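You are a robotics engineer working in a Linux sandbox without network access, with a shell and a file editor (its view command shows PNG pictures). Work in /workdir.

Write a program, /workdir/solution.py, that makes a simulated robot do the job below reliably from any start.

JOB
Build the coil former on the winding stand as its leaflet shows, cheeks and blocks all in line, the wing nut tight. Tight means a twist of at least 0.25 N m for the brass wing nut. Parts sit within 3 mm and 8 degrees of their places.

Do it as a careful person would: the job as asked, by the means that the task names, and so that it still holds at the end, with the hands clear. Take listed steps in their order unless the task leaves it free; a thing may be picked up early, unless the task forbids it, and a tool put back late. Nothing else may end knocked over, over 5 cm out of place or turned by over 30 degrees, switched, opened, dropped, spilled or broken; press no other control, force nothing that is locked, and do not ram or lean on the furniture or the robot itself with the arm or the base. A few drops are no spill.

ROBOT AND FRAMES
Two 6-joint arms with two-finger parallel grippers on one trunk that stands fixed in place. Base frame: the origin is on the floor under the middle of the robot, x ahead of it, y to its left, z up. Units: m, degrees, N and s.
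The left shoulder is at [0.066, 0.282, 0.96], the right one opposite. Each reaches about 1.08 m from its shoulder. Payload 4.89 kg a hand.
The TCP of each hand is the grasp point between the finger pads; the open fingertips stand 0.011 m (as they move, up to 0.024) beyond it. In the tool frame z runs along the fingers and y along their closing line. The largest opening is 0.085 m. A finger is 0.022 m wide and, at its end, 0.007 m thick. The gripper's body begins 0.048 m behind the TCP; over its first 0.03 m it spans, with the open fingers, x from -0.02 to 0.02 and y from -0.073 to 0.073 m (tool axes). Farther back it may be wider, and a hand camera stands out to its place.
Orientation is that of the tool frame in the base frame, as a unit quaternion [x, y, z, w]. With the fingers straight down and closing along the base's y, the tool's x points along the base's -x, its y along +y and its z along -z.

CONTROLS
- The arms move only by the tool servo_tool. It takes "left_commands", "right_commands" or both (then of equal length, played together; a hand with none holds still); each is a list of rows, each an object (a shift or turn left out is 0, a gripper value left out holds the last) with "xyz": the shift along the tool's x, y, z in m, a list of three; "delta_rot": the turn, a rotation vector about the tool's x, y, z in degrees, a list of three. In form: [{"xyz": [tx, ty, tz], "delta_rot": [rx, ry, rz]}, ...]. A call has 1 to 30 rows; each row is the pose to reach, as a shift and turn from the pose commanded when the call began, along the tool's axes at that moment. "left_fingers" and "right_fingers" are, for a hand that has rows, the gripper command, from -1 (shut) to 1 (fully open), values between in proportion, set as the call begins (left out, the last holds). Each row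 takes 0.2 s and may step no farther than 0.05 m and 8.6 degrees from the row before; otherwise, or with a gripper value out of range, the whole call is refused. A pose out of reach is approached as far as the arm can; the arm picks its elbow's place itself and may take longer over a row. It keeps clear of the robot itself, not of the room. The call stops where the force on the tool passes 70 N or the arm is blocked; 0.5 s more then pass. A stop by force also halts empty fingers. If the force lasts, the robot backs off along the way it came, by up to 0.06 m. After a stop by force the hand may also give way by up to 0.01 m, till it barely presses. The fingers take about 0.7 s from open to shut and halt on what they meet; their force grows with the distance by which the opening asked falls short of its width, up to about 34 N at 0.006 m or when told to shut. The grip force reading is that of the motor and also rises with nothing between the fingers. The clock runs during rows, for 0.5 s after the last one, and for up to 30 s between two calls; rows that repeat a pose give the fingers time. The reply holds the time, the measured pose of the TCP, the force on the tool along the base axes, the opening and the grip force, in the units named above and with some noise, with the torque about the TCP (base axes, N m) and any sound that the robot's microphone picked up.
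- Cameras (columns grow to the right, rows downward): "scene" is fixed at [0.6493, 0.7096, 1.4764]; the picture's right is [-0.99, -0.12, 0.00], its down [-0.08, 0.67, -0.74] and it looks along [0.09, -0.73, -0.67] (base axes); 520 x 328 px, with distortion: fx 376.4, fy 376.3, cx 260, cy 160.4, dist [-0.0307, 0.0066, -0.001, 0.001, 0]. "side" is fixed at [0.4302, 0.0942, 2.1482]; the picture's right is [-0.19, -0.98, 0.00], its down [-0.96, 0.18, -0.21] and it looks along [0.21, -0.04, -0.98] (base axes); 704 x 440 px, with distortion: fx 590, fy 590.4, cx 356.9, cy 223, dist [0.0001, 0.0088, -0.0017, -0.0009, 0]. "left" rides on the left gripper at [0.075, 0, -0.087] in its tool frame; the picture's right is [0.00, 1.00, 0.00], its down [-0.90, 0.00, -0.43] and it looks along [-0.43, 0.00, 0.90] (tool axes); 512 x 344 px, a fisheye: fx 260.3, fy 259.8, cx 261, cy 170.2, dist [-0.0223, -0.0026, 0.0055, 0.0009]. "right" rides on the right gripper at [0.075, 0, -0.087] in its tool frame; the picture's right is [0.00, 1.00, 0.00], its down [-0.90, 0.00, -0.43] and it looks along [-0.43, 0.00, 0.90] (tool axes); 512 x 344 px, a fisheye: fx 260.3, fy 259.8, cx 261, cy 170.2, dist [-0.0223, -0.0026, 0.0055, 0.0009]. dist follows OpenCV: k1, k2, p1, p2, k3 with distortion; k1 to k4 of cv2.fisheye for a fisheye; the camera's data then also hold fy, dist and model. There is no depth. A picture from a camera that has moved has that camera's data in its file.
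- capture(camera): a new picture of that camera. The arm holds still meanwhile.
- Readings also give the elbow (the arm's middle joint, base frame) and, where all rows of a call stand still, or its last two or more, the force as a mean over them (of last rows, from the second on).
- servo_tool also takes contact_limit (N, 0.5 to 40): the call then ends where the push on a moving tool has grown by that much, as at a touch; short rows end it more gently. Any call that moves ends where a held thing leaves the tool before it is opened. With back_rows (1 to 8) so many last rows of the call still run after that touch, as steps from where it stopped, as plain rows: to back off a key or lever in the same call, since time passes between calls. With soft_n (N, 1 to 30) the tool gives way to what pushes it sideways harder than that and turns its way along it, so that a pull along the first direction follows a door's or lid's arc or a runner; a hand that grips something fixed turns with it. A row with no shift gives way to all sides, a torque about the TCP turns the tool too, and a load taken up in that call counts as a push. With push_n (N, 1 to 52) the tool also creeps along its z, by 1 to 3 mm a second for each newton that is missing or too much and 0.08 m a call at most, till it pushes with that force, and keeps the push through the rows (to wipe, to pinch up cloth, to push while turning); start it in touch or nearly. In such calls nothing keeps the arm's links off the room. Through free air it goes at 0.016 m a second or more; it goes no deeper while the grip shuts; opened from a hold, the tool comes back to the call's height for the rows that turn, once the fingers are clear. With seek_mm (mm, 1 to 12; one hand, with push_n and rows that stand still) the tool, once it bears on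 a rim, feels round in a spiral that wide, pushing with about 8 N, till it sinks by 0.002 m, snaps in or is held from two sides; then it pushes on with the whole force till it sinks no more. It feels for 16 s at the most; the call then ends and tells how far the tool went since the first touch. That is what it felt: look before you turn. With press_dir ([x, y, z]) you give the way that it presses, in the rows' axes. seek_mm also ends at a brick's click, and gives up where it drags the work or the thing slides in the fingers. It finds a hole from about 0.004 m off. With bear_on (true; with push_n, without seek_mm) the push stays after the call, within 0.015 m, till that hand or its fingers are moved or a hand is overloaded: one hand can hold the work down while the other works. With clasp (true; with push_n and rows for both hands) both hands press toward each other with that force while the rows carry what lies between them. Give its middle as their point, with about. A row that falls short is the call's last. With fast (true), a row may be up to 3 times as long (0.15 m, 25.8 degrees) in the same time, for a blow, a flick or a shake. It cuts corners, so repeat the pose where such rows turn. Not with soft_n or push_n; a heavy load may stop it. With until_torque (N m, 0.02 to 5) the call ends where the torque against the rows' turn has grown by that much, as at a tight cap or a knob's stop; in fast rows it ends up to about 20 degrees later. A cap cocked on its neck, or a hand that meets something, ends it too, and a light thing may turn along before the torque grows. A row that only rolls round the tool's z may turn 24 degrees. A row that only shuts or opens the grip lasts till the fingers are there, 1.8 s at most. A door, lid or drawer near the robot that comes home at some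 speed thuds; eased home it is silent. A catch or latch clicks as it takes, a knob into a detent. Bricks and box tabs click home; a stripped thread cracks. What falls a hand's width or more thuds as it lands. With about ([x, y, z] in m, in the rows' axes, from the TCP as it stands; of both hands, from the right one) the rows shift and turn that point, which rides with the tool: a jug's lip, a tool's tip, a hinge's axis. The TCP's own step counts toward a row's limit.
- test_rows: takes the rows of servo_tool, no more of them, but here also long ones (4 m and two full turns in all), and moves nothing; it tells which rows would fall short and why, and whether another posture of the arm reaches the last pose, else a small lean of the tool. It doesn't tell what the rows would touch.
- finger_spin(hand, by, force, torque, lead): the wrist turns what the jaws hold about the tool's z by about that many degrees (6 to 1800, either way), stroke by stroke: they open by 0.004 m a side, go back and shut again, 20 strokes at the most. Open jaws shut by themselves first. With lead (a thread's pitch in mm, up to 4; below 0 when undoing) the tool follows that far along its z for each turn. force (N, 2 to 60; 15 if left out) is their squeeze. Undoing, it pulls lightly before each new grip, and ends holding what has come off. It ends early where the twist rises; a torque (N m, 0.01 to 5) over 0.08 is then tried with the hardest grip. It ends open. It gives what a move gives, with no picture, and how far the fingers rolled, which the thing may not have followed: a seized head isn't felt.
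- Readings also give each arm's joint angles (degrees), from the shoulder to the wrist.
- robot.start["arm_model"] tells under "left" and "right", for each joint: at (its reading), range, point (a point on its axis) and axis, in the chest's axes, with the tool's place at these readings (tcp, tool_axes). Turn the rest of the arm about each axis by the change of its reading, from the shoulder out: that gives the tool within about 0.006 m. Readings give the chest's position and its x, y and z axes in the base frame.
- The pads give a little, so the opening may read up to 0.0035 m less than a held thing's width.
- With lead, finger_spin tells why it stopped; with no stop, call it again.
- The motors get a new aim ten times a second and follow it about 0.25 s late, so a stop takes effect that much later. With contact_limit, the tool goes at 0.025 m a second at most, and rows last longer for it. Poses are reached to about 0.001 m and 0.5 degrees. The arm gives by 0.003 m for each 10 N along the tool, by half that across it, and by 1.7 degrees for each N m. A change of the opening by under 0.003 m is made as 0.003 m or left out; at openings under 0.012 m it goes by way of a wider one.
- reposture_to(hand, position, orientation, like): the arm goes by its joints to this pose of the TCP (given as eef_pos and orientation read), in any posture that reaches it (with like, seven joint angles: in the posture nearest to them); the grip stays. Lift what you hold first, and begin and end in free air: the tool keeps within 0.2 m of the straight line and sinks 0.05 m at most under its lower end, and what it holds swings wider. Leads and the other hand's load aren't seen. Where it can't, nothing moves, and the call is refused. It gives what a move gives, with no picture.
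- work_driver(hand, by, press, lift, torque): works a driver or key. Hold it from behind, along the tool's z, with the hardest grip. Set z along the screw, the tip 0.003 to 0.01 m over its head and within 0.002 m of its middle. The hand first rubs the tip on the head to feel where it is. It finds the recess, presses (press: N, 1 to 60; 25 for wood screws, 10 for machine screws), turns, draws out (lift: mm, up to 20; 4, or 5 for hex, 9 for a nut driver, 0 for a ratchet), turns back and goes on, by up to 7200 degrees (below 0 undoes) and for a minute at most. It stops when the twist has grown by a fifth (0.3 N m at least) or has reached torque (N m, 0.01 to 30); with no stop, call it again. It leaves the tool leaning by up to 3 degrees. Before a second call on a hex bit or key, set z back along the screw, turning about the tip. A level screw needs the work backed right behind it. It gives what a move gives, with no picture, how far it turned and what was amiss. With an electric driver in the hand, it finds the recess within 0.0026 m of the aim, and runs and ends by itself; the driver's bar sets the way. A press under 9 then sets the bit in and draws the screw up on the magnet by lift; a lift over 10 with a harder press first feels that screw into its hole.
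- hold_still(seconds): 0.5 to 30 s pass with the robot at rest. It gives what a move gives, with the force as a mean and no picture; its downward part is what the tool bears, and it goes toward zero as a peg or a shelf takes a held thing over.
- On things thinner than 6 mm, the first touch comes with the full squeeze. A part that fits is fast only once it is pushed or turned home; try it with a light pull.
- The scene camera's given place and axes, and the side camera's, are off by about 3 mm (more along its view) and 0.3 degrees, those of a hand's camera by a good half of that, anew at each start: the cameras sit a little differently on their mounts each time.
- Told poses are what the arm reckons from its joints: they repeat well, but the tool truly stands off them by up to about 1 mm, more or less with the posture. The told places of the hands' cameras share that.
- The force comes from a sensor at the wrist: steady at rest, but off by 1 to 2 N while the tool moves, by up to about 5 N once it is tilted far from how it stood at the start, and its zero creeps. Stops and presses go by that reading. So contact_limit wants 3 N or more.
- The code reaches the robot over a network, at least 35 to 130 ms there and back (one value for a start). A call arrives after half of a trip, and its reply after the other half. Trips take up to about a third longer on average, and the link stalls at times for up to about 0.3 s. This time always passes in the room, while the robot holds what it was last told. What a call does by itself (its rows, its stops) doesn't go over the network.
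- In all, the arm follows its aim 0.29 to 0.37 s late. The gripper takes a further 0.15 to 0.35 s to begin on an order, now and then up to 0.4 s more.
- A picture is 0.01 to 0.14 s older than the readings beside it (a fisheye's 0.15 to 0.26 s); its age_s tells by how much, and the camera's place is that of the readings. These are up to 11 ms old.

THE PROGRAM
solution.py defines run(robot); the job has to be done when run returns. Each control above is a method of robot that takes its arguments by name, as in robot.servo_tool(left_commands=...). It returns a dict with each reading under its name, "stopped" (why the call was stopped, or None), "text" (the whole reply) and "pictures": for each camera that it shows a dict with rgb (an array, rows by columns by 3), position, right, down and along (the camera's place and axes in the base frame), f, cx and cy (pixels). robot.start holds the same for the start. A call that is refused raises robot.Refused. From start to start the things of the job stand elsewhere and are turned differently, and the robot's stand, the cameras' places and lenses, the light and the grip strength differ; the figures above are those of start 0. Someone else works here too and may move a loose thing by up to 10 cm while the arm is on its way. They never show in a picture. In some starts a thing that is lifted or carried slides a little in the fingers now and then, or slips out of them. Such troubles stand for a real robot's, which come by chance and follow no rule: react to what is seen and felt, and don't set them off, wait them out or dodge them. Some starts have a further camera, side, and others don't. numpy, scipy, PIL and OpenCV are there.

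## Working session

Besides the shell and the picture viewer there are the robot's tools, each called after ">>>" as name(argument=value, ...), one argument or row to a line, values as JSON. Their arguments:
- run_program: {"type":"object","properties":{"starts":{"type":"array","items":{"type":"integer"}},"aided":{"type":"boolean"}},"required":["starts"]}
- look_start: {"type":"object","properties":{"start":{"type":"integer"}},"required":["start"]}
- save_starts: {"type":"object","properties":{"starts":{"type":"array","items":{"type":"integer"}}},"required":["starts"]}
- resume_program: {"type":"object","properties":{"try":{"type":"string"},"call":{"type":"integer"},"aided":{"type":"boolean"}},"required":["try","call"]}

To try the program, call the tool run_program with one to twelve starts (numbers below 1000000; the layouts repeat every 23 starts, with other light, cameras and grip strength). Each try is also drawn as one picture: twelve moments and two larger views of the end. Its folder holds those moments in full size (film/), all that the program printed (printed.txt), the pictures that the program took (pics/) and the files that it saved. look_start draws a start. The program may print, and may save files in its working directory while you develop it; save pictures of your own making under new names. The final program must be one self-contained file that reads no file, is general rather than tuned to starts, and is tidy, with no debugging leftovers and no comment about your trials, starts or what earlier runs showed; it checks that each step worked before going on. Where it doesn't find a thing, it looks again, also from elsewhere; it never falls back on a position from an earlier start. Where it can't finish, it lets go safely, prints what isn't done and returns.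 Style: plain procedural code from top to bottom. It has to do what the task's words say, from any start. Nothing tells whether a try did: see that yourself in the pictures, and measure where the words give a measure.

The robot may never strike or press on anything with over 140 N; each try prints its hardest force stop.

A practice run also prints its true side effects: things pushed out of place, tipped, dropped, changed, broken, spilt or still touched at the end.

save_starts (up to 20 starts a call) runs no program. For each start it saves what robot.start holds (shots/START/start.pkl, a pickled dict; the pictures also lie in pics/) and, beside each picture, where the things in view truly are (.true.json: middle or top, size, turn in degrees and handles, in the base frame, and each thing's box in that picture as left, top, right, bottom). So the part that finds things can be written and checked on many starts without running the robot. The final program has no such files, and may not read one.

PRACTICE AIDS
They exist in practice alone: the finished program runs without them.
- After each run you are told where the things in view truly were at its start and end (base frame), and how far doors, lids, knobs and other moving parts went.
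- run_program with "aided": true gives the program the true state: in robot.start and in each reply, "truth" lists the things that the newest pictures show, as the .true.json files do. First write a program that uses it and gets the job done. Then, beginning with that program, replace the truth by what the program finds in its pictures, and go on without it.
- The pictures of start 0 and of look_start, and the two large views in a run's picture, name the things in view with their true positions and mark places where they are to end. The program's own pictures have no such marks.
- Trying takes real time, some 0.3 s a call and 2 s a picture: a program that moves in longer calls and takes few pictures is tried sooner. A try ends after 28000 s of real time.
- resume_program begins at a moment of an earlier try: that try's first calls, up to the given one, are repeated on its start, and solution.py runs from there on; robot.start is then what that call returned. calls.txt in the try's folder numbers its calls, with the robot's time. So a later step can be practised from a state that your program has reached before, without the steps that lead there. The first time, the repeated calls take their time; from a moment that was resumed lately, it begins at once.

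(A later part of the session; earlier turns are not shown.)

```bash
cd /workdir && cat src/1_shapes.py src/2_vision.py
```

```text
"""Build the coil former: thread cheeks, blocks and collar onto the arbor, then tighten the wing nut.

Poses are 4 x 4 matrices in the base frame. A thing's origin is the middle of its underside and
its x runs along its length. Lengths are in metres and angles in degrees.
"""
import functools
import itertools

import cv2
import numpy as np
from numpy.linalg import inv, norm
from scipy import ndimage
from scipy.spatial import ConvexHull, distance_matrix
from scipy.spatial.transform import Rotation

UP = np.array([0.0, 0.0, 1.0])
LEVEL = np.array([1.0, 1.0, 0.0])
BENCH = 0.73                # height of the bench top
BOARD = 0.007               # thickness of the parts board
RIBS = 0.018                # height of the board's ribs
PLATE = 0.0495              # height of the stand's plate, where the stack begins
SHOULDER = 0.107            # height at which the square arbor ends and the stud begins
STUD = 0.130                # height of the stud's end
LEAD_IN = 0.002             # the nut sinks this far onto the stud before its thread takes
PITCH = 0.0015
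SPAN = 0.054                # width of the nut across its wings
WING_TIP = 0.0195           # height at which the nut is widest
NUT = 'wing nut'
STACK = ['first large cheek', 'large block', 'second large cheek', 'medium block',
         'medium cheek', 'small block', 'small cheek', 'collar']
PARTS = STACK + [NUT]


# ---------------------------------------------------------------- geometry

def shift(offset):
    pose = np.eye(4)
    pose[:3, 3] = offset
    return pose


def turn(x=0.0, y=0.0, z=0.0):
    """The pose that turns by this rotation vector."""
    pose = np.eye(4)
    pose[:3, :3] = cv2.Rodrigues(np.radians([x, y, z], dtype=float))[0]
    return pose


def turn_of(pose):
    return Rotation.from_matrix(pose[:3, :3]).as_rotvec(degrees=True)


def about(point, motion):
    """The same motion, made about a point."""
    return shift(point) @ motion @ shift(-np.asarray(point))


def apply(pose, points):
    return np.asarray(points, float) @ pose[:3, :3].T + pose[:3, 3]


def is_near(one, two, distance, angle):
    return norm((one - two)[:3, 3]) < distance and norm(turn_of(inv(one) @ two)) < angle


def unit(vectors):
    return vectors / (norm(vectors, axis=-1, keepdims=True) + 1e-12)


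def heading(vector):
    return np.degrees(np.arctan2(vector[1], vector[0]))


def tilt_of(pose):
    return np.degrees(np.arccos(np.clip(pose[2, 2], -1, 1)))


def wrap(angle, period=360):
    return (angle + period / 2) % period - period / 2


def rectangle(length, width):
    return np.array([[1, 1], [-1, 1], [-1, -1], [1, -1]]) * [length / 2, width / 2]


def oval(length, width):
    angle = (np.arange(32) + 0.5) * np.pi / 16
    return np.c_[np.cos(angle) * width + np.sign(np.cos(angle)) * (length - width), np.sin(angle) * width] / 2


def prism(ring, low, high):
    """A convex solid, given by its two rims."""
    return np.array([np.c_[ring, np.full(len(ring), level)] for level in (low, high)])


def along_ring(ring, spacing):
    """Evenly spaced points round a closed polygon, and its direction at each."""
    sides = np.roll(ring, -1, axis=0) - ring
    ends = np.r_[0, np.cumsum(norm(sides, axis=1))]
    count = max(8, round(ends[-1] / spacing))
    way = (np.arange(count) + 0.5) * ends[-1] / count
    side = np.searchsorted(ends, way) - 1
    return ring[side] + unit(sides[side]) * (way - ends[side])[:, None], unit(sides[side])


# ---------------------------------------------------------------- what the things look like

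def make_shape(colour, solids, holes=(), period=180, rests=(np.eye(4),), painted=None):
    """A thing's solids, the ways it can rest, and sample points on its rims and on the seams between them.

    The first `painted` solids have the colour. A turn by `period` leaves the thing the same.
    """
    size = np.ptp(np.vstack([solid.reshape(-1, 3) for solid in solids]), axis=0)
    edges = []
    for number, (low, high) in enumerate(list(solids) + list(holes)):
        rise = high[0] - low[0]
        hole = number >= len(solids)
        for ring, to_other in [(high, -rise), (low, rise)]:
            for point, tangent in zip(*along_ring(ring, max(0.001, size.max() / 60))):
                outward = unit(np.cross(tangent, rise)) * (-1 if hole else 1)
                edges.append((point, tangent, outward, to_other, number, hole, False))
        if not hole and norm(rise) > 0.009:
            sides = unit(np.cross(np.roll(low, -1, axis=0) - low, rise))
            edges += [(low[at] + rise * share, unit(rise), sides[at], sides[at - 1] * 1e-6, number, False, True)
                      for at in range(len(low)) for share in np.linspace(0.15, 0.85, 5)]
    shape = dict(zip(('point', 'tangent', 'outward', 'to_other', 'solid', 'hole', 'seam'), map(np.array, zip(*edges))))
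    return dict(shape, colour=colour, solids=solids, holes=holes, period=period, rests=rests, size=size,
                painted=painted or len(solids), faces=[faces_of(solid) for solid in solids])


def faces_of(solid):
    return np.unique(ConvexHull(solid.reshape(-1, 3)).equations.round(7), axis=0)


def former_part(colour, length, width, height, rests):
    return make_shape(colour, [prism(oval(length, width), 0, height)],
                      [prism(rectangle(0.0126, 0.0126), 0, height)], rests=rests)


def on_side(width, height):
    return shift(UP * width / 2) @ turn(x=90) @ shift(UP * -height / 2)


def cheek(length, width):
    return former_part('red', length, width, 0.005, [shift(UP * level) for level in (RIBS, BOARD, 0)])


def block(length, width):
    return former_part('wood', length, width, 0.013, [np.eye(4), on_side(width, 0.013)])


def wing_nut():
    outline = np.array([[8.5, 2.4], [14.8, 3.4], [22.8, 11.6], [26.3, 18.8],
                        [25.2, 24.7], [21.5, 27.7], [14.8, 24.4], [8.3, 12.3]]) / 1000
    wing = apply(turn(x=90), prism(outline, -0.00265, 0.00265))
    on_tips = shift(UP * 0.0092) @ turn(x=118) @ shift(UP * -0.014)
    return make_shape('brass', [prism(oval(0.0225, 0.0225), 0, 0.012), wing, apply(turn(z=180), wing)],
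                      [prism(oval(0.0105, 0.0105), 0, 0.012)], period=360,
                      rests=[on_side(0.023, 0.028), on_tips, np.eye(4)])


LEAFLET_FACE = turn(x=60)
SHAPES = {
    'first large cheek': cheek(0.1203, 0.0574),
    'second large cheek': cheek(0.1203, 0.0574),
    'medium cheek': cheek(0.1004, 0.0484),
    'small cheek': cheek(0.0804, 0.0394),
    'large block': block(0.1029, 0.0436),
    'medium block': block(0.0849, 0.0347),
    'small block': block(0.0670, 0.0257),
    'collar': make_shape('grey', [prism(oval(0.0275, 0.0275), 0, 0.010)],
                         [prism(oval(0.0116, 0.0116), 0, 0.010)], rests=[np.eye(4), on_side(0.0275, 0.010)]),
    NUT: wing_nut(),
    'stand': make_shape('blue', [prism(rectangle(0.126, 0.087), 0, 0.008),
                                 prism(rectangle(0.089, 0.039), PLATE - 0.005, PLATE),
                                 prism(rectangle(0.012, 0.012), PLATE, SHOULDER - 0.003),
                                 prism(oval(0.0088, 0.0088), SHOULDER, STUD)], painted=1),
    'leaflet': make_shape('grey', [apply(LEAFLET_FACE, prism(rectangle(0.42, 0.305) + [0, 0.1525], -1e-4, 0))]),
    'board': make_shape('warm', [prism(rectangle(0.28, 0.2), 0, BOARD)]),
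    'spool': make_shape('grey', [prism(oval(0.072, 0.072), 0.063, 0.066)], period=1),
    'blue carton': make_shape('blue', [prism(rectangle(0.044, 0.044), 0, 0.017)], period=90),
    'red carton': make_shape('pink', [prism(rectangle(0.038, 0.038), 0, 0.020)], period=90),
}
STACK_TOP = PLATE + sum(SHAPES[part]['size'][2] for part in STACK)
RIB_SOLIDS = [prism(rectangle(0.059, 0.024) + [x, y], 0, RIBS) for x in (-0.08, 0.08) for y in (-0.055, 0.055)]
MARGINS = {'leaflet': 0.02, 'spool': 0.01, 'blue carton': 0.004, 'red carton': 0.004}
CAMERA = shift([0.075, 0, -0.087]) @ turn(y=-25.4)


def tip_depth(gap):
    """How far the fingertips stand beyond the TCP: the fingers swing on links."""
    return np.sqrt(0.0575 ** 2 - (gap / 2 - 0.0056) ** 2) - 0.033


def jaw_solids(gap):
    """Pads, finger links and palm in the tool frame."""
    y, z = gap / 2, tip_depth(gap)
    profiles = [(0.022, [(y, z), (y + 0.0075, z), (y + 0.0075, z - 0.038), (y, z - 0.038)]),
                (0.015, [(y + 0.007, z - 0.003), (y + 0.013, z - 0.008), (y + 0.018, z - 0.04), (y + 0.007, z - 0.04)]),
                (0.027, [(y, z - 0.036), (y + 0.018, z - 0.036), (y + 0.036, z - 0.044), (y + 0.03, z - 0.058)]),
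                (0.039, [(y + 0.002, z - 0.04), (y + 0.015, z - 0.042), (0.02, -0.08), (0.007, -0.075)]),
                (0.027, [(y + 0.02, z - 0.048), (y + 0.036, z - 0.044), (0.075, -0.07), (0.06, -0.095)]),
                (0.040, [(0, -0.05), (0.025, -0.05), (0.04, -0.095), (0, -0.095)])]
    half = [prism(np.array(ring), -width / 2, width / 2)[..., [2, 0, 1]] for width, ring in profiles]
    return half + [solid * [1, -1, 1] for solid in half]


def wrist_solids():
    """The gripper's housing, its plug box, the hand camera and the wrist in the tool frame."""
    return [prism(oval(0.08, 0.08), -0.19, -0.085), prism(oval(0.1, 0.1), -0.3, -0.19),
            prism(rectangle(0.022, 0.044) - [0.047, 0], -0.13, -0.083),
            apply(CAMERA, prism(rectangle(0.03, 0.03), -0.028, 0))]


# ---------------------------------------------------------------- pictures

def project(view, points):
    """The pixels at which points show."""
    x, y, z = np.moveaxis(apply(inv(view['pose']), points), -1, 0)
    k = np.r_[view.get('dist', []), np.zeros(5)]
    if view.get('model') == 'fisheye':
        radius = np.hypot(x, y) + 1e-12
        angle = np.arctan2(radius, z)
        scale = angle * np.polyval([k[3], k[2], k[1], k[0], 1], angle ** 2) / radius
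        u, v = x * scale, y * scale
    else:
        x, y = x / np.maximum(z, 0.01), y / np.maximum(z, 0.01)
        square = np.minimum(x * x + y * y, 2)
        scale = np.polyval([k[4], k[1], k[0], 1], square)
        u = x * scale + 2 * k[2] * x * y + k[3] * (square + 2 * x * x)
        v = y * scale + 2 * k[3] * x * y + k[2] * (square + 2 * y * y)
    return np.stack([view['f'] * u + view['cx'], view.get('fy', view['f']) * v + view['cy']], axis=-1)


def sample(image, pixels, outside=0):
    pixels = pixels.astype(np.float32)
    return cv2.remap(image, pixels[..., 0], pixels[..., 1], cv2.INTER_LINEAR, borderValue=outside)


def filled(size, outlines):
    """A mask of the convex hulls of these sets of pixels."""
    mask = np.zeros(size, np.uint8)
    for outline in outlines:
        corners = np.round(np.clip(outline, -5000, 5000).reshape(-1, 2) * 16).astype(np.int32)
        cv2.fillConvexPoly(mask, cv2.convexHull(corners), 1, shift=4)
    return mask > 0


def best_first(scored):
    return sorted(scored, key=lambda item: -item[0])


def ramp(value, low, high):
    return np.clip((value - low) / (high - low), 0, 1)


def colour_maps(rgb, clear):
    """How well each pixel fits each material. The green bench serves as the reference for light and cast."""
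    red, green, blue = np.moveaxis(np.log(cv2.GaussianBlur(rgb, (0, 0), 0.8) + 6), -1, 0)
    tones = np.stack([red - green, green - blue, (red + green + blue) / 3])
    greenness = cv2.blur(np.minimum(green - red + 0.04, green - blue - 0.04), (11, 11))
    bench = clear & (greenness > np.percentile(greenness[clear], 96) - 0.035)
    redder, yellower, brighter = tones - np.median(tones[:, bench], axis=1)[:, None, None]
    warmer = redder + yellower
    return {'red': ramp(redder, 0.35, 0.55) * ramp(redder - yellower, 0.15, 0.35),
            'pink': ramp(redder, 0.15, 0.3) * ramp(redder - yellower, 0.15, 0.3),
            'wood': ramp(warmer + 0.4 * np.maximum(brighter, 0), 0.15, 0.4) * ramp(yellower, -0.08, 0.02)
            * ramp(redder - yellower, 0.4, 0.25) * ramp(brighter, -0.5, 0.25),
            'brass': ramp(warmer + 0.3 * np.maximum(brighter, 0), 0.12, 0.4) * ramp(redder - yellower, 0.4, 0.2),
            'warm': ramp(warmer + 0.3 * np.maximum(brighter, 0), 0.12, 0.3) * ramp(yellower, -0.14, -0.06),
            'grey': ramp(redder - yellower, 0.1, 0.2) * ramp(abs(warmer + 0.04), 0.28, 0.14),
            'blue': ramp(-warmer, 0.25, 0.5)}


def make_view(picture, blockers=(), correction=np.eye(4)):
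    """A picture with its camera's pose, the pixels that no blocker covers, and its colour maps."""
    told = shift(picture['position'])
    told[:3, :3] = Rotation.from_matrix(np.array([picture[key] for key in ('right', 'down', 'along')]).T).as_matrix()
    view = dict(picture, pose=told @ correction, rgb=np.asarray(picture['rgb'], np.float32))
    covered = filled(view['rgb'].shape[:2], [project(view, solid) for solid in blockers])
    if view.get('model') == 'fisheye':
        rows, columns = np.indices(covered.shape)
        covered |= np.hypot(columns - view['cx'], rows - view['cy']) > view['f']
    view['clear'] = ndimage.binary_erosion(~covered, iterations=3)
    view['colours'] = colour_maps(view['rgb'], view['clear'])
    return view


def template(shape, pose, sight, level, cell):
    """What a thing covers of a level plane, seen along `sight`, as a filter: its colour inside, none around."""
    half = int((norm(shape['size'][:2]) / 2 + 0.015) / cell) + 4

    def cover(solids):
        points = [apply(pose, solid) for solid in solids]
        return filled((2 * half + 1,) * 2,
                      [(p - sight * (p[..., 2:] - level) / sight[2])[..., :2] / cell + half for p in points])

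    body = cover(shape['solids'][:shape['painted']])
    hole = cover([hole[1] for hole in shape['holes'] if pose[2, 2] > 0.9])
    inside = body & ~hole
    around = ndimage.binary_dilation(body, iterations=3) & ~cover(shape['solids']) | ndimage.binary_erosion(hole)
    return (inside / max(inside.sum(), 1) - around / max(around.sum(), 1)).astype(np.float32)


def sightings(view, shape, centre, radius, count):
    """The best few places within a radius where a thing's colour has its outline, as (match, pose)."""
    cell = max(np.clip(shape['size'][1] / 18, 0.0015, 0.008), radius / 200)
    level = min(0.01, shape['size'][2] / 2) + shape['solids'][0][..., 2].min()
    steps = np.arange(-radius - shape['size'][0], radius + shape['size'][0], cell)
    x, y = np.meshgrid(centre[0] + steps, centre[1] + steps)
    colour = np.where(view['clear'], view['colours'][shape['colour']], 0.3).astype(np.float32)
    sight = np.array([centre[0], centre[1], BENCH]) - view['pose'][:3, 3]
    found = []
    for rest in shape['rests']:
        height = level + (rest[2, 3] if rest[2, 2] > 0.9 else 0)
        plan = sample(colour, project(view, np.stack([x, y, np.full_like(x, BENCH + height)], axis=-1)), 0.3)
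        poses = [turn(z=yaw) @ rest for yaw in range(0, shape['period'], 10)]
        matches = np.array([cv2.filter2D(plan, -1, template(shape, pose, sight, height, cell)) for pose in poses])
        best = matches.max(axis=0) * (np.hypot(x - centre[0], y - centre[1]) < radius)
        for _ in range(count):
            at = np.unravel_index(best.argmax(), best.shape)
            found.append((best[at], shift([x[at], y[at], BENCH]) @ poses[matches[:, at[0], at[1]].argmax()]))
            best[np.hypot(x - x[at], y - y[at]) < shape['size'][0] / 2 + 0.01] = 0
    return [sighting for sighting in found if sighting[0] > 0.25]


def in_sight(view, points):
    return sample(view['clear'].view(np.uint8), project(view, points)[None])[0] > 0


def hidden(points, eye, faces, margin):
    """Which points a convex solid hides from the eye."""
    near = points @ faces[:, :3].T + faces[:, 3] - margin
    far = faces[:, :3] @ eye + faces[:, 3] - margin
    crossing = near / np.where(abs(near - far) > 1e-12, near - far, 1e-12)
    enters = np.where(near > 0, np.where(far > 0, 2, crossing), 0).max(axis=1)
    leaves = np.where((near <= 0) & (far > 0), crossing, 1).min(axis=1)
    return enters < leaves


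def outline_of(view, shape, pose):
    """A thing's edge points in sight, the way along each edge in the picture, and how much each point counts:
    for a fit, and as evidence. As evidence each of its four sides, and its hole, weighs the same however short."""
    eye = apply(inv(pose), view['pose'][:3, 3])
    sight = unit(eye - shape['point'])
    end_shows = (sight * shape['to_other']).sum(axis=1) < 0
    side_shows = (sight * shape['outward']).sum(axis=1) > 0
    shows = np.where(shape['seam'], end_shows == side_shows, end_shows | side_shows & ~shape['hole'])
    for number, faces in enumerate(shape['faces']):
        others = shows & (shape['solid'] != number)
        shows[others] = ~hidden((shape['point'] + sight * 0.002)[others], eye, faces, 0.0005)
    points = apply(pose, shape['point'][shows])
    pixels = project(view, points)
    along, to_other = (project(view, points + shape[key][shows] @ pose[:3, :3].T * scale) - pixels
                       for key, scale in (('tangent', 1e-4), ('to_other', 1)))
    across = unit(along)[:, ::-1] * [1, -1]
    depth = abs((to_other * across).sum(axis=1))
    counts = np.select([shape['seam'], end_shows], [0.6, 1.0], 0.3)[shows]
    counts *= np.where(side_shows[shows] & (depth > 0.5) & (depth < 3.5), 0.2, 1) * in_sight(view, points)

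    outward = across.T * np.sign(((pixels - pixels.mean(axis=0)) * across).sum(axis=1))
    lengthwise = heading(project(view, apply(pose, [0.01, 0, 0])) - project(view, pose[:3, 3]))
    side = np.round((heading(outward) - lengthwise) / 90).astype(int) % 4
    side = np.where(shape['hole'][shows], 4 + side % 2, side)
    return points, unit(along), counts, counts / (np.bincount(side, counts)[side] + 1)


def find_edges(view, shape, pose, reach):
    """For each point of an outline: the point, the edge found within `reach` pixels of it, the way across that
    edge, how distinct the edge is, and how much the point counts for a fit and as evidence."""
    points, along, counts, worth = outline_of(view, shape, pose)
    pixels, across = project(view, points), along[:, ::-1] * [1, -1]
    steps = np.arange(-reach - 1.5, reach + 1.6, 0.5)
    line = pixels[:, None] + across[:, None] * steps[:, None]
    profile = np.mean([sample(view['rgb'], line + along[:, None] * side) for side in (-1.5, -0.5, 0.5, 1.5)], axis=0)
    slope = 2 * norm(ndimage.gaussian_filter1d(profile, 1.2, axis=1, order=1, mode='nearest'), axis=2)
    before, middle, after = slope[:, :-2], slope[:, 1:-1], slope[:, 2:]
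    peaks = middle * ((middle >= before) & (middle > after) & (abs(steps[1:-1]) <= reach))
    at = np.arange(len(points)), (peaks * np.exp(-(steps[1:-1] / reach) ** 2)).argmax(axis=1)
    fine = (before[at] - after[at]) / np.minimum(before[at] - 2 * middle[at] + after[at], -1e-6)
    offset = steps[at[1] + 1] + np.clip(fine, -1, 1) / 4
    distinct = ramp(peaks[at] / (profile.mean(axis=(1, 2)) + 30), 0.02, 0.08)
    return points, pixels + across * offset[:, None], across, distinct, counts, worth


def fit(views, shape, pose, spread, axes=np.eye(3), lens_spread=(1e-7,) * 6, reaches=(6, 4, 3, 2, 1.5)):
    """Move a thing till its rims lie on the pictures' edges.

    `spread` tells how far it may be off along and about `axes`; `lens_spread` tells the same of the
    camera on its mount. Returns the share of the rims that was seen, the pose, and the camera's correction.
    """
    stiffness = np.r_[spread, lens_spread] ** -2.0
    pivot = apply(pose, UP * min(shape['size'][2] / 2, 0.02))
    change = np.zeros(12)

    def current():
        motion = shift(axes @ change[:3]) @ about(pivot, turn(*axes @ change[3:6]))
        correction = shift(change[6:9]) @ turn(*change[9:])
        return motion @ pose, correction, [dict(view, pose=view['pose'] @ correction) for view in views]

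    for reach in reaches:
        found_at, _, cameras = current()
        edges = [find_edges(view, shape, found_at, reach) for view in cameras]
        for _ in range(3):
            moved, _, cameras = current()
            normal, pull, seen, expected = np.diag(stiffness), stiffness * change, 0.0, 0.0
            for view, (points, pixels, across, distinct, counts, worth) in zip(cameras, edges):
                points = apply(moved @ inv(found_at), points)
                misses = ((project(view, points + np.eye(4)[:, None, 1:] * 1e-5) - pixels) * across).sum(axis=2)
                miss, slope = misses[0], (misses[1:] - misses[0]).T / 1e-5
                lens, eye = view['pose'][:3, :3], view['pose'][:3, 3]
                rows = np.c_[slope @ axes, np.radians(np.cross(points - pivot, slope)) @ axes,
                             -slope @ lens, -np.radians(np.cross(points - eye, slope)) @ lens]
                weight = counts * distinct / (1 + (2.5 * miss / reach) ** 2) ** 2
                normal = normal + rows.T @ (rows * weight[:, None])
                pull = pull + rows.T @ (weight * miss)
                seen += (worth * distinct * ramp(abs(miss), 1.3, 0.6)).sum()
                expected += worth.sum()
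            change -= np.linalg.solve(normal, pull)
    return seen / max(expected, 3.5), *current()[:2]


def colour_share(view, shape, pose, scale=0.8):
    """How much of a thing at this pose has its colour; with a scale over 1, how much of what is round it."""
    points = np.vstack([scale * solid.reshape(-1, 3) + (1 - scale) * solid.mean(axis=(0, 1))
                        for solid in shape['solids']])
    return sample(view['colours'][shape['colour']], project(view, apply(pose, points))[None]).mean()


RESTING = (0.02, 0.02, 0.0001, 0.1, 0.1, 20)
LOOSE = (0.02, 0.02, 0.01, 12, 12, 20)


def apart(found):
    """Of finds that lie together, only the best."""
    found = best_first(found)
    return [(score, pose) for rank, (score, pose) in enumerate(found)
            if all(norm((pose - better)[:2, 3]) > 0.025 for _, better in found[:rank])]


def recognise(view, shape, centre, radius):
    """The few places within a radius where a thing most likely rests, as (score, pose).

    Its first way of resting is the likeliest.
    """
    results = []
    for _, rough in apart(sightings(view, shape, centre, radius, 5))[:7]:
        for match, guess in sightings(view, shape, rough[:3, 3], 0.03, 1):
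            seen, pose, _ = fit([view], shape, guess, RESTING)
            usual = abs(tilt_of(pose) - tilt_of(shape['rests'][0])) < 10
            results.append((seen ** 2 * ramp(match, 0.15, 0.5) * (1 if usual else 0.8), pose))
    return apart(results)


def find_leaflet(views, stand):
    """The leaflet is a white sheet that leans back and faces the stand, with bench round its foot."""
    inside = [(x, y, 0) for x in (-0.2, -0.1, 0, 0.1, 0.2) for y in (0.01, 0.05, 0.1, 0.28)]
    below = [(x, -0.012, 0) for x in (-0.18, -0.09, 0, 0.09, 0.18)]
    beside = [(x, y, 0) for x in (-0.228, 0.228) for y in (0.01, 0.04, 0.07, 0.1)]
    probes = apply(LEAFLET_FACE, inside + below + beside)
    weights = np.r_[np.full(len(inside), 0.06), np.full(len(below + beside), -0.1)]
    places = np.array(list(itertools.product(np.arange(-0.3, 0.3, 0.02), np.arange(0.08, 0.36, 0.012), [0])))
    found = []
    for yaw in range(0, 360, 4):
        facing = shift(stand[:3, 3]) @ turn(z=yaw)
        points = apply(facing, places[:, None] + probes)
        match = sum(sample((view['colours']['grey'] - 0.5) * view['clear'], project(view, points)) @ weights
                    for view in views)
        found.append((match.max(), facing @ shift(places[match.argmax()])))
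    fits = [fit(views, SHAPES['leaflet'], pose, RESTING, reaches=(8, 6, 4, 3))[:2] for _, pose in best_first(found)[:20]]
    return best_first(fits)[0]
```

```bash
cd /workdir && cat src/3_arms.py src/4_search.py
```

```text
# ---------------------------------------------------------------- the arms and the room round them

SIDES = {'left': 1, 'right': -1}
DOWN = turn(y=180)          # fingers down, hand camera on the robot's side
WIDEST = 0.085
PARKED = {hand: shift([0.52, 0.33 * side, 1.17]) @ turn(z=-30 * side) @ turn(y=-30) @ DOWN
          for hand, side in SIDES.items()}


def arm_base(hand):
    return np.array([0.06, 0.42 * SIDES[hand], 0.96])


def other(hand):
    return 'left' if hand == 'right' else 'right'


def posture(hand, tool):
    """For a pose of the tool: the reach to spare, the roll of the wrist, and the corners of the arm."""
    wrist = apply(tool, UP * -0.242) - arm_base(hand)
    swing = heading(wrist) + SIDES[hand] * np.degrees(np.arcsin(0.134 / max(norm(wrist[:2]), 0.134)))
    out, across = turn(z=swing)[:3, :2].T
    link = unit(np.cross(tool[:3, 2], across))
    end = wrist - 0.1 * link
    stretch = np.hypot(end @ out, end[2])
    rise = np.arctan2(end[2], end @ out) + np.arccos(min(1, (stretch ** 2 + 0.425 ** 2 - 0.392 ** 2) / 0.85 / stretch))
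    elbow, inward = 0.425 * (out * np.cos(rise) + UP * np.sin(rise)), -0.13 * SIDES[hand] * across
    corners = arm_base(hand) + np.array([inward, elbow + inward, elbow, end - inward, end, wrist])
    return 0.817 - stretch, -heading(-link @ tool[:3, :3]), corners


def pointing(hand, position, direction, roll):
    """The pose whose fingers point this way, with the wrist at this roll."""
    level = unit(np.cross(direction, [-1, 0, 0]))
    tool = shift(position)
    tool[:3, :3] = np.c_[np.cross(level, direction), level, direction]
    return tool @ turn(z=roll - posture(hand, tool)[1])


def outward(hand, point):
    return unit((point - arm_base(hand)) * LEVEL)


def leaning(hand, point, angle):
    """The turn that leans a hand at this point back toward its shoulder."""
    return turn(*np.cross(outward(hand, point), UP) * angle)


def within_reach(hand, tool):
    for _ in range(3):
        tool = shift(outward(hand, tool[:3, 3]) * min(0, posture(hand, tool)[0] - 0.004)) @ tool
    return tool


def skin(solids, spacing):
    """Points all over the sides of these solids."""
    return np.vstack([along_ring(low + (high - low) * share, spacing)[0] for low, high in solids
                      for share in np.linspace(0, 1, 2 + int(norm(high[0] - low[0]) / spacing))]
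                     + [solid.reshape(-1, 3) for solid in solids])


@functools.cache
def hand_skin(gap):
    return np.vstack([skin(jaw_solids(gap), 0.008), skin(wrist_solids(), 0.02)])


def hull_of(points, margin=0.0):
    return faces_of(points) - [0, 0, 0, margin], points.min(axis=0) - margin, points.max(axis=0) + margin


def obstacles(job, without=()):
    """Convex hulls round all known things. They reach down to the floor, so the way up from a free pose is free."""
    hulls = [hull_of(prism(rectangle(0.42, 1.2), 0.6, 0.82).reshape(-1, 3))]
    for name in job['places'].keys() - set(without):
        for solid in SHAPES[name]['solids'] + RIB_SOLIDS * (name == 'board'):
            points = apply(job['places'][name], solid.reshape(-1, 3))
            hulls.append(hull_of(np.vstack([points, points * LEVEL]), MARGINS.get(name, 0)))
    return hulls


def clearance(hulls, points, radius=0.0):
    """The room that balls of this radius have, up to 0.04."""
    room = 0.04
    for faces, low, high in hulls:
        near = points[((points > low - radius - room) & (points < high + radius + room)).all(axis=1)]
        if len(near):
            room = min(room, (near @ faces[:, :3].T + faces[:, 3]).max(axis=1).min() - radius)
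    return room


def along_line(corners, count=9):
    """So many points, or poses, on each stretch between these."""
    return np.concatenate(np.linspace(corners[:-1], corners[1:], count))


@functools.cache
def parked_arm(hand):
    return along_line(np.vstack([posture(hand, PARKED[hand])[2], PARKED[hand][:3, 3]]))


def room_round(hulls, hand, tool, points):
    """The room that the arm, and these points that ride with the tool, have."""
    links = along_line(posture(hand, tool)[2])
    lowest = min(links[:, 2].min() - 0.07, apply(tool, points[points[:, 2] < -0.04])[:, 2].min())
    return min(clearance(hulls, apply(tool, points)), clearance(hulls, links, 0.07), lowest - BENCH)


def strain(hulls, hand, tool, gap):
    """How awkward a pose is; infinite where the arm cannot take it, would touch something or is under the other."""
    spare, roll, corners = posture(hand, tool)
    if spare < 0.004 or abs(roll) > 170 or norm((corners[-1] - arm_base(hand))[:2]) < 0.3:
        return np.inf
    room = room_round(hulls, hand, tool, hand_skin(round(gap, 3)))
    between = distance_matrix(np.vstack([corners, tool[:3, 3]])[:, :2], parked_arm(other(hand))[:, :2]).min()
    if room < 0.002 or between < 0.15:
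        return np.inf
    return (3 * ramp(room, 0.012, 0.002) ** 2 + ramp(spare, 0.025, 0.004) + ramp(abs(roll), 140, 170)
            + ramp(between, 0.22, 0.15))


# ---------------------------------------------------------------- moving

def reading(job, hand, name):
    return np.array(job['readings'][f'{hand}_{name}'])


def tool_of(job, hand):
    tool = shift(reading(job, hand, 'eef_pos'))
    tool[:3, :3] = Rotation.from_quat(reading(job, hand, 'orientation')).as_matrix()
    return tool


def gap_of(job, hand):
    return float(reading(job, hand, 'finger_gap'))


def follow(job, hand, poses, gap=None, **options):
    """Go through these poses, a row each. False where the robot stopped on the way."""
    if gap is not None:
        options[f'{hand}_fingers'] = float(np.clip(2 * gap / WIDEST - 1, -1, 1))
    for first in range(0, len(poses), 30):
        steps = inv(tool_of(job, hand)) @ np.array(poses[first:first + 30])
        options[f'{hand}_commands'] = [{'xyz': step[:3, 3].tolist(), 'delta_rot': turn_of(step).tolist()}
                                       for step in steps]
        job['readings'].update(job['robot'].servo_tool(**options))
        if job['readings']['stopped']:
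            return False
    return True


def go_straight(job, hand, goal, stride=0.02, **options):
    start = tool_of(job, hand)
    way, angle = (goal - start)[:3, 3], turn_of(inv(start) @ goal)
    count = 1 + int(max(norm(way) / stride, norm(angle) / 7))
    poses = [shift(way * share) @ start @ turn(*angle * share) for share in np.arange(1, count + 1) / count]
    return follow(job, hand, [within_reach(hand, pose) for pose in poses], **options)


def raise_by(job, hand, height, stride=0.02, **options):
    return go_straight(job, hand, shift(UP * height) @ tool_of(job, hand), stride, **options)


def set_gap(job, hand, gap):
    """Move the fingers and wait for them; once more, where a thing that leaves them cuts the wait short."""
    if not follow(job, hand, [tool_of(job, hand)] * 3, gap):
        follow(job, hand, [tool_of(job, hand)] * 3, gap)
    return gap_of(job, hand)


def leg(hand, start, goal):
    """Rows from one pose to another that keep the wrist within its range."""
    rolls = posture(hand, start)[1], posture(hand, goal)[1]
    poses = [start]
    for share in np.linspace(0, 1, 121)[1:]:
        blend = start + (goal - start) * share
        poses.append(pointing(hand, blend[:3, 3], unit(blend[:3, 2]), rolls[0] + (rolls[1] - rolls[0]) * share))
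    rows = [start]
    for pose, following in zip(poses[1:], poses[2:]):
        step = inv(rows[-1]) @ following
        if norm(step[:3, 3]) > 0.035 or norm(turn_of(step)) > 7.5:
            rows.append(pose)
    return [within_reach(hand, row) for row in rows[1:] + [goal]]


def route(job, hand, goal, gap):
    """Rows to a goal: straight where that is free, else over the things or nearer to the robot.

    Only close to its ends may the way be as tight as they are.
    """
    start, hulls = tool_of(job, hand), obstacles(job)
    points = hand_skin(round(max(gap or 0, gap_of(job, hand)), 3))
    if job['held']:
        name, held = job['held']
        points = np.vstack([points, apply(held, skin(SHAPES[name]['solids'], 0.008))])
    ends = [(end, room_round(hulls, hand, end, points) - 0.002) for end in (start, goal)]
    routes = []
    for back, level in itertools.product((0, 0.12, 0.24), (0, 0.83, 0.92, 0.98, 1.08)):
        corners = [shift(UP * max(0, level - end[2, 3])) @ end for end in (start, goal)]
        if back:
            corners[1:1] = [shift(outward(hand, corner[:3, 3]) * -back) @ corner for corner in corners]
        rows = []
        for begin, end in itertools.pairwise([start] + corners + [goal]):
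            if not np.allclose(begin, end):
                rows += rows[-1:] + leg(hand, begin, end)
        way = along_line(np.array([start] + rows + [goal]), 5)
        rooms = np.array([min(room_round(hulls, hand, pose, points), apply(pose, points)[:, 2].min() - BENCH)
                          for pose in way])
        wanted = np.min([room + 0.2 * norm((way - end)[:, :2, 3], axis=1) for end, room in ends], axis=0)
        spare = (rooms - np.minimum(wanted, 0.02)).min()
        if spare >= 0:
            return rows
        if rooms.min() >= min(wanted.min(), 0.002):
            routes.append((spare, rows))
    if not routes:
        raise RuntimeError(f'the {hand} hand finds no free way')
    return best_first(routes)[0][1]


def travel(job, hand, goal, gap=None):
    """Move a hand through free air, with the other one out of the way. It halts where it loses what it holds."""
    if job['working'] == other(hand):
        park(job, other(hand))
    job['working'] = hand
    follow(job, hand, route(job, hand, goal, gap), gap)
    stopped = job['readings']['stopped'] or ''
    if 'left the tool' not in stopped and not is_near(tool_of(job, hand), within_reach(hand, goal), 0.01, 5):
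        raise RuntimeError(f"the {hand} hand {stopped or 'fell short of its goal'}")


def park(job, hand):
    """Draw a hand back and up, to where its camera overlooks the bench."""
    travel(job, hand, PARKED[hand], WIDEST)
    job['working'] = None


def look(job, camera):
    """A new picture. It is older than its readings, so the arm first gets time to settle."""
    job['readings'].update(job['robot'].hold_still(seconds=0.5))
    picture = job['robot'].capture(camera=camera)['pictures'][camera]
    if camera not in SIDES:
        return make_view(picture)
    jaws = [apply(tool_of(job, camera), solid) for solid in jaw_solids(gap_of(job, camera))]
    return make_view(picture, jaws, job['lenses'][camera])


def viewpoint(job, hand, target, distance, yaws):
    """A free pose from which a hand's camera sees a point, as nearly upright as can be; None if there is none."""
    hulls = obstacles(job)
    for lean, yaw in itertools.product((0, 12, 24, 36), yaws):
        facing = leaning(hand, target, lean) @ turn(z=yaw) @ DOWN
        tool = shift(target - apply(facing @ CAMERA @ turn(y=8), UP * distance)) @ facing
        if strain(hulls, hand, tool, WIDEST) < 0.8:
            return tool
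    return None


# ---------------------------------------------------------------- finding things

def yaws_near(yaw):
    return [yaw + change for change in (0, 30, -30, 60, -60, 90, -90, 130, -130)]


def hands_for(point):
    return sorted(SIDES, key=lambda hand: norm(point - arm_base(hand)))


def look_at(job, target, distance, hands=None, yaw=0):
    """A picture of a point from the first hand that can get there; None if none can."""
    for hand in hands or hands_for(target):
        tool = viewpoint(job, hand, target, distance, yaws_near(yaw))
        if tool is not None:
            travel(job, hand, tool, WIDEST)
            return look(job, hand)
    return None


def find_stand(job):
    """Find the stand, and the tall things behind it, from high above."""
    for hand in SIDES:
        raise_by(job, hand, 1.17 - tool_of(job, hand)[2, 3], 0.04)
        park(job, hand)
    for roll in (25, -50, 0):
        views = [look(job, camera) for camera in job['robot'].start['pictures']]
        score, stand = best_first(agreed(views, SHAPES['stand'], (0.75, 0), 0.55) + [(0, None)])[0]
        if score > 0.6:
            job['places'].update(stand=stand, leaflet=find_leaflet(views, stand)[1])
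            assign(job, views, ['spool'])
            return
        for hand in SIDES:
            go_straight(job, hand, tool_of(job, hand) @ turn(z=roll * SIDES[hand]))
    raise RuntimeError('the winding stand is nowhere to be seen')


def agreed(views, shape, centre, radius):
    """Places of a thing, best first; what other pictures see at the same place adds to a place's score."""
    places = []
    for score, pose in best_first(item for view in views for item in recognise(view, shape, centre, radius)):
        same = [place for place in places if norm((place[1] - pose)[:2, 3]) < 0.02]
        if not same:
            places.append([score, pose, 0.5])
        else:
            same[0][0] += score * same[0][2]
            same[0][2] /= 2
    return best_first((score, pose) for score, pose, _ in places)


def measure_stand(job, hand):
    """Look at the bare stand from several sides, mostly with the stud's end between the open fingers.

    That tells where the stand is for this arm, and how the camera sits on its mount.
    """
    stand, hulls = job['places']['stand'], obstacles(job)
    end = apply(stand, UP * STUD)
    tools = [shift(end + UP * 0.012) @ turn(z=heading(stand[:, 0]) + yaw) @ turn(y=tilt) @ DOWN
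             for yaw, tilt in itertools.product((0, 90, 180, 270), (-28, 28))]
    tools = sorted(tools, key=lambda tool: -posture(hand, tool)[0])
    tools = [tool for tool in tools if strain(hulls, hand, tool, WIDEST) < 1][:4]
    tools += [viewpoint(job, hand, end, 0.12, yaws_near(yaw)) for yaw in (-90, 90)]
    views = []
    for tool in sorted((tool for tool in tools if tool is not None), key=lambda tool: posture(hand, tool)[1]):
        travel(job, hand, tool, WIDEST)
        views.append(look(job, hand))
    if len(views) >= 3:
        seen, stand, lens = fit(views, SHAPES['stand'], stand, (0.02, 0.02, 0.0002, 0.02, 0.02, 20),
                                lens_spread=(0.001, 0.001, 0.002, 0.15, 0.15, 0.15),
                                reaches=(16, 12, 8, 6, 4, 3, 2, 2, 1.5))
        if seen > 0.45:
            job['places']['stand'], job['stands'][hand], job['lenses'][hand] = stand, stand, lens


def corners_of(name, pose):
    return apply(pose, np.vstack([solid.reshape(-1, 3) for solid in SHAPES[name]['solids']]))


def foot_of(name, pose):
    return corners_of(name, pose)[:, 2].min()


def is_taken(job, name, pose):
    """Whether another thing is known to be at this place. Only parts may lie partly on one another."""
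    for thing in job['places'].keys() - {name, 'board'} if name != 'board' else ():
        (x, y, _), (length, width, _) = apply(inv(job['places'][thing]), pose[:3, 3]), SHAPES[thing]['size']
        if thing == 'leaflet':
            taken = y > -0.005 and abs(x) < length / 2 + 0.005 + y / 4
        elif name in PARTS:
            taken = norm((pose - job['places'][thing])[:2, 3]) < 0.012 + min(width, SHAPES[name]['size'][1]) / 2
        else:
            taken = abs(x) < length / 2 + 0.01 and abs(y) < width / 2 + 0.01 and tilt_of(job['places'][thing]) < 45
        if taken:
            return True
    return False


def past_the_stack(job, view):
    """The same view without the pixels that the stand's top, the stack on it and the other tall things cover."""
    tall = job['places'].keys() & {'stand', 'spool', 'blue carton', 'red carton', *job['mounted']}
    solids = [apply(job['places'][name], solid) for name in tall for solid in SHAPES[name]['solids'][name == 'stand':]]
    outlines = [project(view, solid) for solid in solids if apply(inv(view['pose']), solid)[..., 2].max() > 0]
    return dict(view, clear=view['clear'] & ~ndimage.binary_dilation(filled(view['clear'].shape, outlines), iterations=3))


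def recheck(job, view, name, near, radius):
    """Find a part in a close picture. Where it is not seen to rest flat, it may lean on something.

    A place where it is not already known to lie has to fit all the better.
    """
    shape, view, known = SHAPES[name], past_the_stack(job, view), job['places'].get(name, np.eye(4))
    guesses = [near] + [pose for _, pose in sightings(view, shape, near[:3, 3], radius, 1 if radius < 0.05 else 4)]
    flat = best_first(fit([view], shape, pose, RESTING)[:2] for pose in guesses if not is_taken(job, name, pose))
    fits = list(flat)
    for _, guess in flat[:4] if flat and flat[0][0] < 0.88 else ():
        for tilt in ((0, 0), (16, 0), (-16, 0), (0, 9), (0, -9)):
            seen, pose, _ = fit([view], shape, guess @ turn(*tilt), LOOSE, reaches=(12, 9, 6, 6, 4, 3, 2, 1.5))
            fits.append((seen - 0.08, next((rest for _, rest in flat if is_near(rest, pose, 0.005, 5)), pose)))
    for seen, pose in sorted(fits, key=lambda item: 0.3 * colour_share(view, shape, item[1], 1.5) - item[0]):
        enough = 0.55 if norm((pose - known)[:3, 3]) < 0.008 else 0.62 if name == NUT else 0.7
        say(f'  recheck {name} seen {seen:.2f} of {enough} colour {colour_share(view, shape, pose):.2f} round {colour_share(view, shape, pose, 1.5):.2f}', brief(pose), len(fits)) if seen > 0.45 else 0  # DEV
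        if (seen > enough and -0.004 < foot_of(name, pose) - BENCH < RIBS + 0.008
                and colour_share(view, shape, pose) > 0.3 and not is_taken(job, name, pose)):
            job['places'][name] = pose
            return True
    return False


def lies_still(job, hand, name):
    """Look from just above a part whether it is still there, unless the stack hides it from this side."""
    view, pose = look(job, hand), job['places'][name]
    return (recheck(job, view, name, pose, 0.03)
            or in_sight(past_the_stack(job, view), corners_of(name, pose)).mean() < 0.35)


def assign(job, views, names):
    """Give each of these things its best place in the pictures that no other thing has.

    A part counts as found only where it is seen plainly, or seen again from close by.
    """
    centre, views = job['places']['stand'][:3, 3], [past_the_stack(job, view) for view in views]
    found = [(score, name, pose) for name in names for score, pose in agreed(views, SHAPES[name], centre, 0.58)]
    for score, name, pose in best_first(found):
        if name in job['places'] or is_taken(job, name, pose):
            continue
        if score > (1.0 if name in PARTS else 0.5):
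            job['places'][name] = pose
        elif name in PARTS and score > 0.3:
            view = look_at(job, pose[:3, 3], 0.26)
            if view:
                recheck(job, view, name, pose, 0.03)


def survey(job):
    """Find all loose things afresh, from more and more places while a part is missing."""
    middle = shift([-0.07, 0, 0]) @ job['places']['stand']
    names = [name for name in SHAPES if name not in ['stand', 'leaflet', 'spool'] + job['mounted']]
    views = []
    for spots in (((0.27, 0), (0, 0), (-0.24, 0)), ((-0.2, 0.14), (-0.2, -0.12), (0.2, -0.12), (0.2, 0.14))):
        targets = sorted((apply(middle, [x, y, 0]) for x, y in spots), key=lambda target: target[1])
        views += filter(None, [look_at(job, target, 0.4) for target in targets])
        job['places'] = {name: pose for name, pose in job['places'].items() if name not in names}
        assign(job, views, names)
        if all(name in job['places'] for name in PARTS):
            return


def relocate(job, name, near):
    """Look for a part that is not where it was: round that place from three sides, then all over the bench."""
    job['places'].pop(name, None)
    for distance, yaw in ((0.26, 0), (0.2, 100), (0.2, -100)):
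        view = look_at(job, near[:3, 3] * LEVEL + UP * BENCH, distance, yaw=yaw)
        if view and recheck(job, view, name, near, 0.14):
            return
    survey(job)
```

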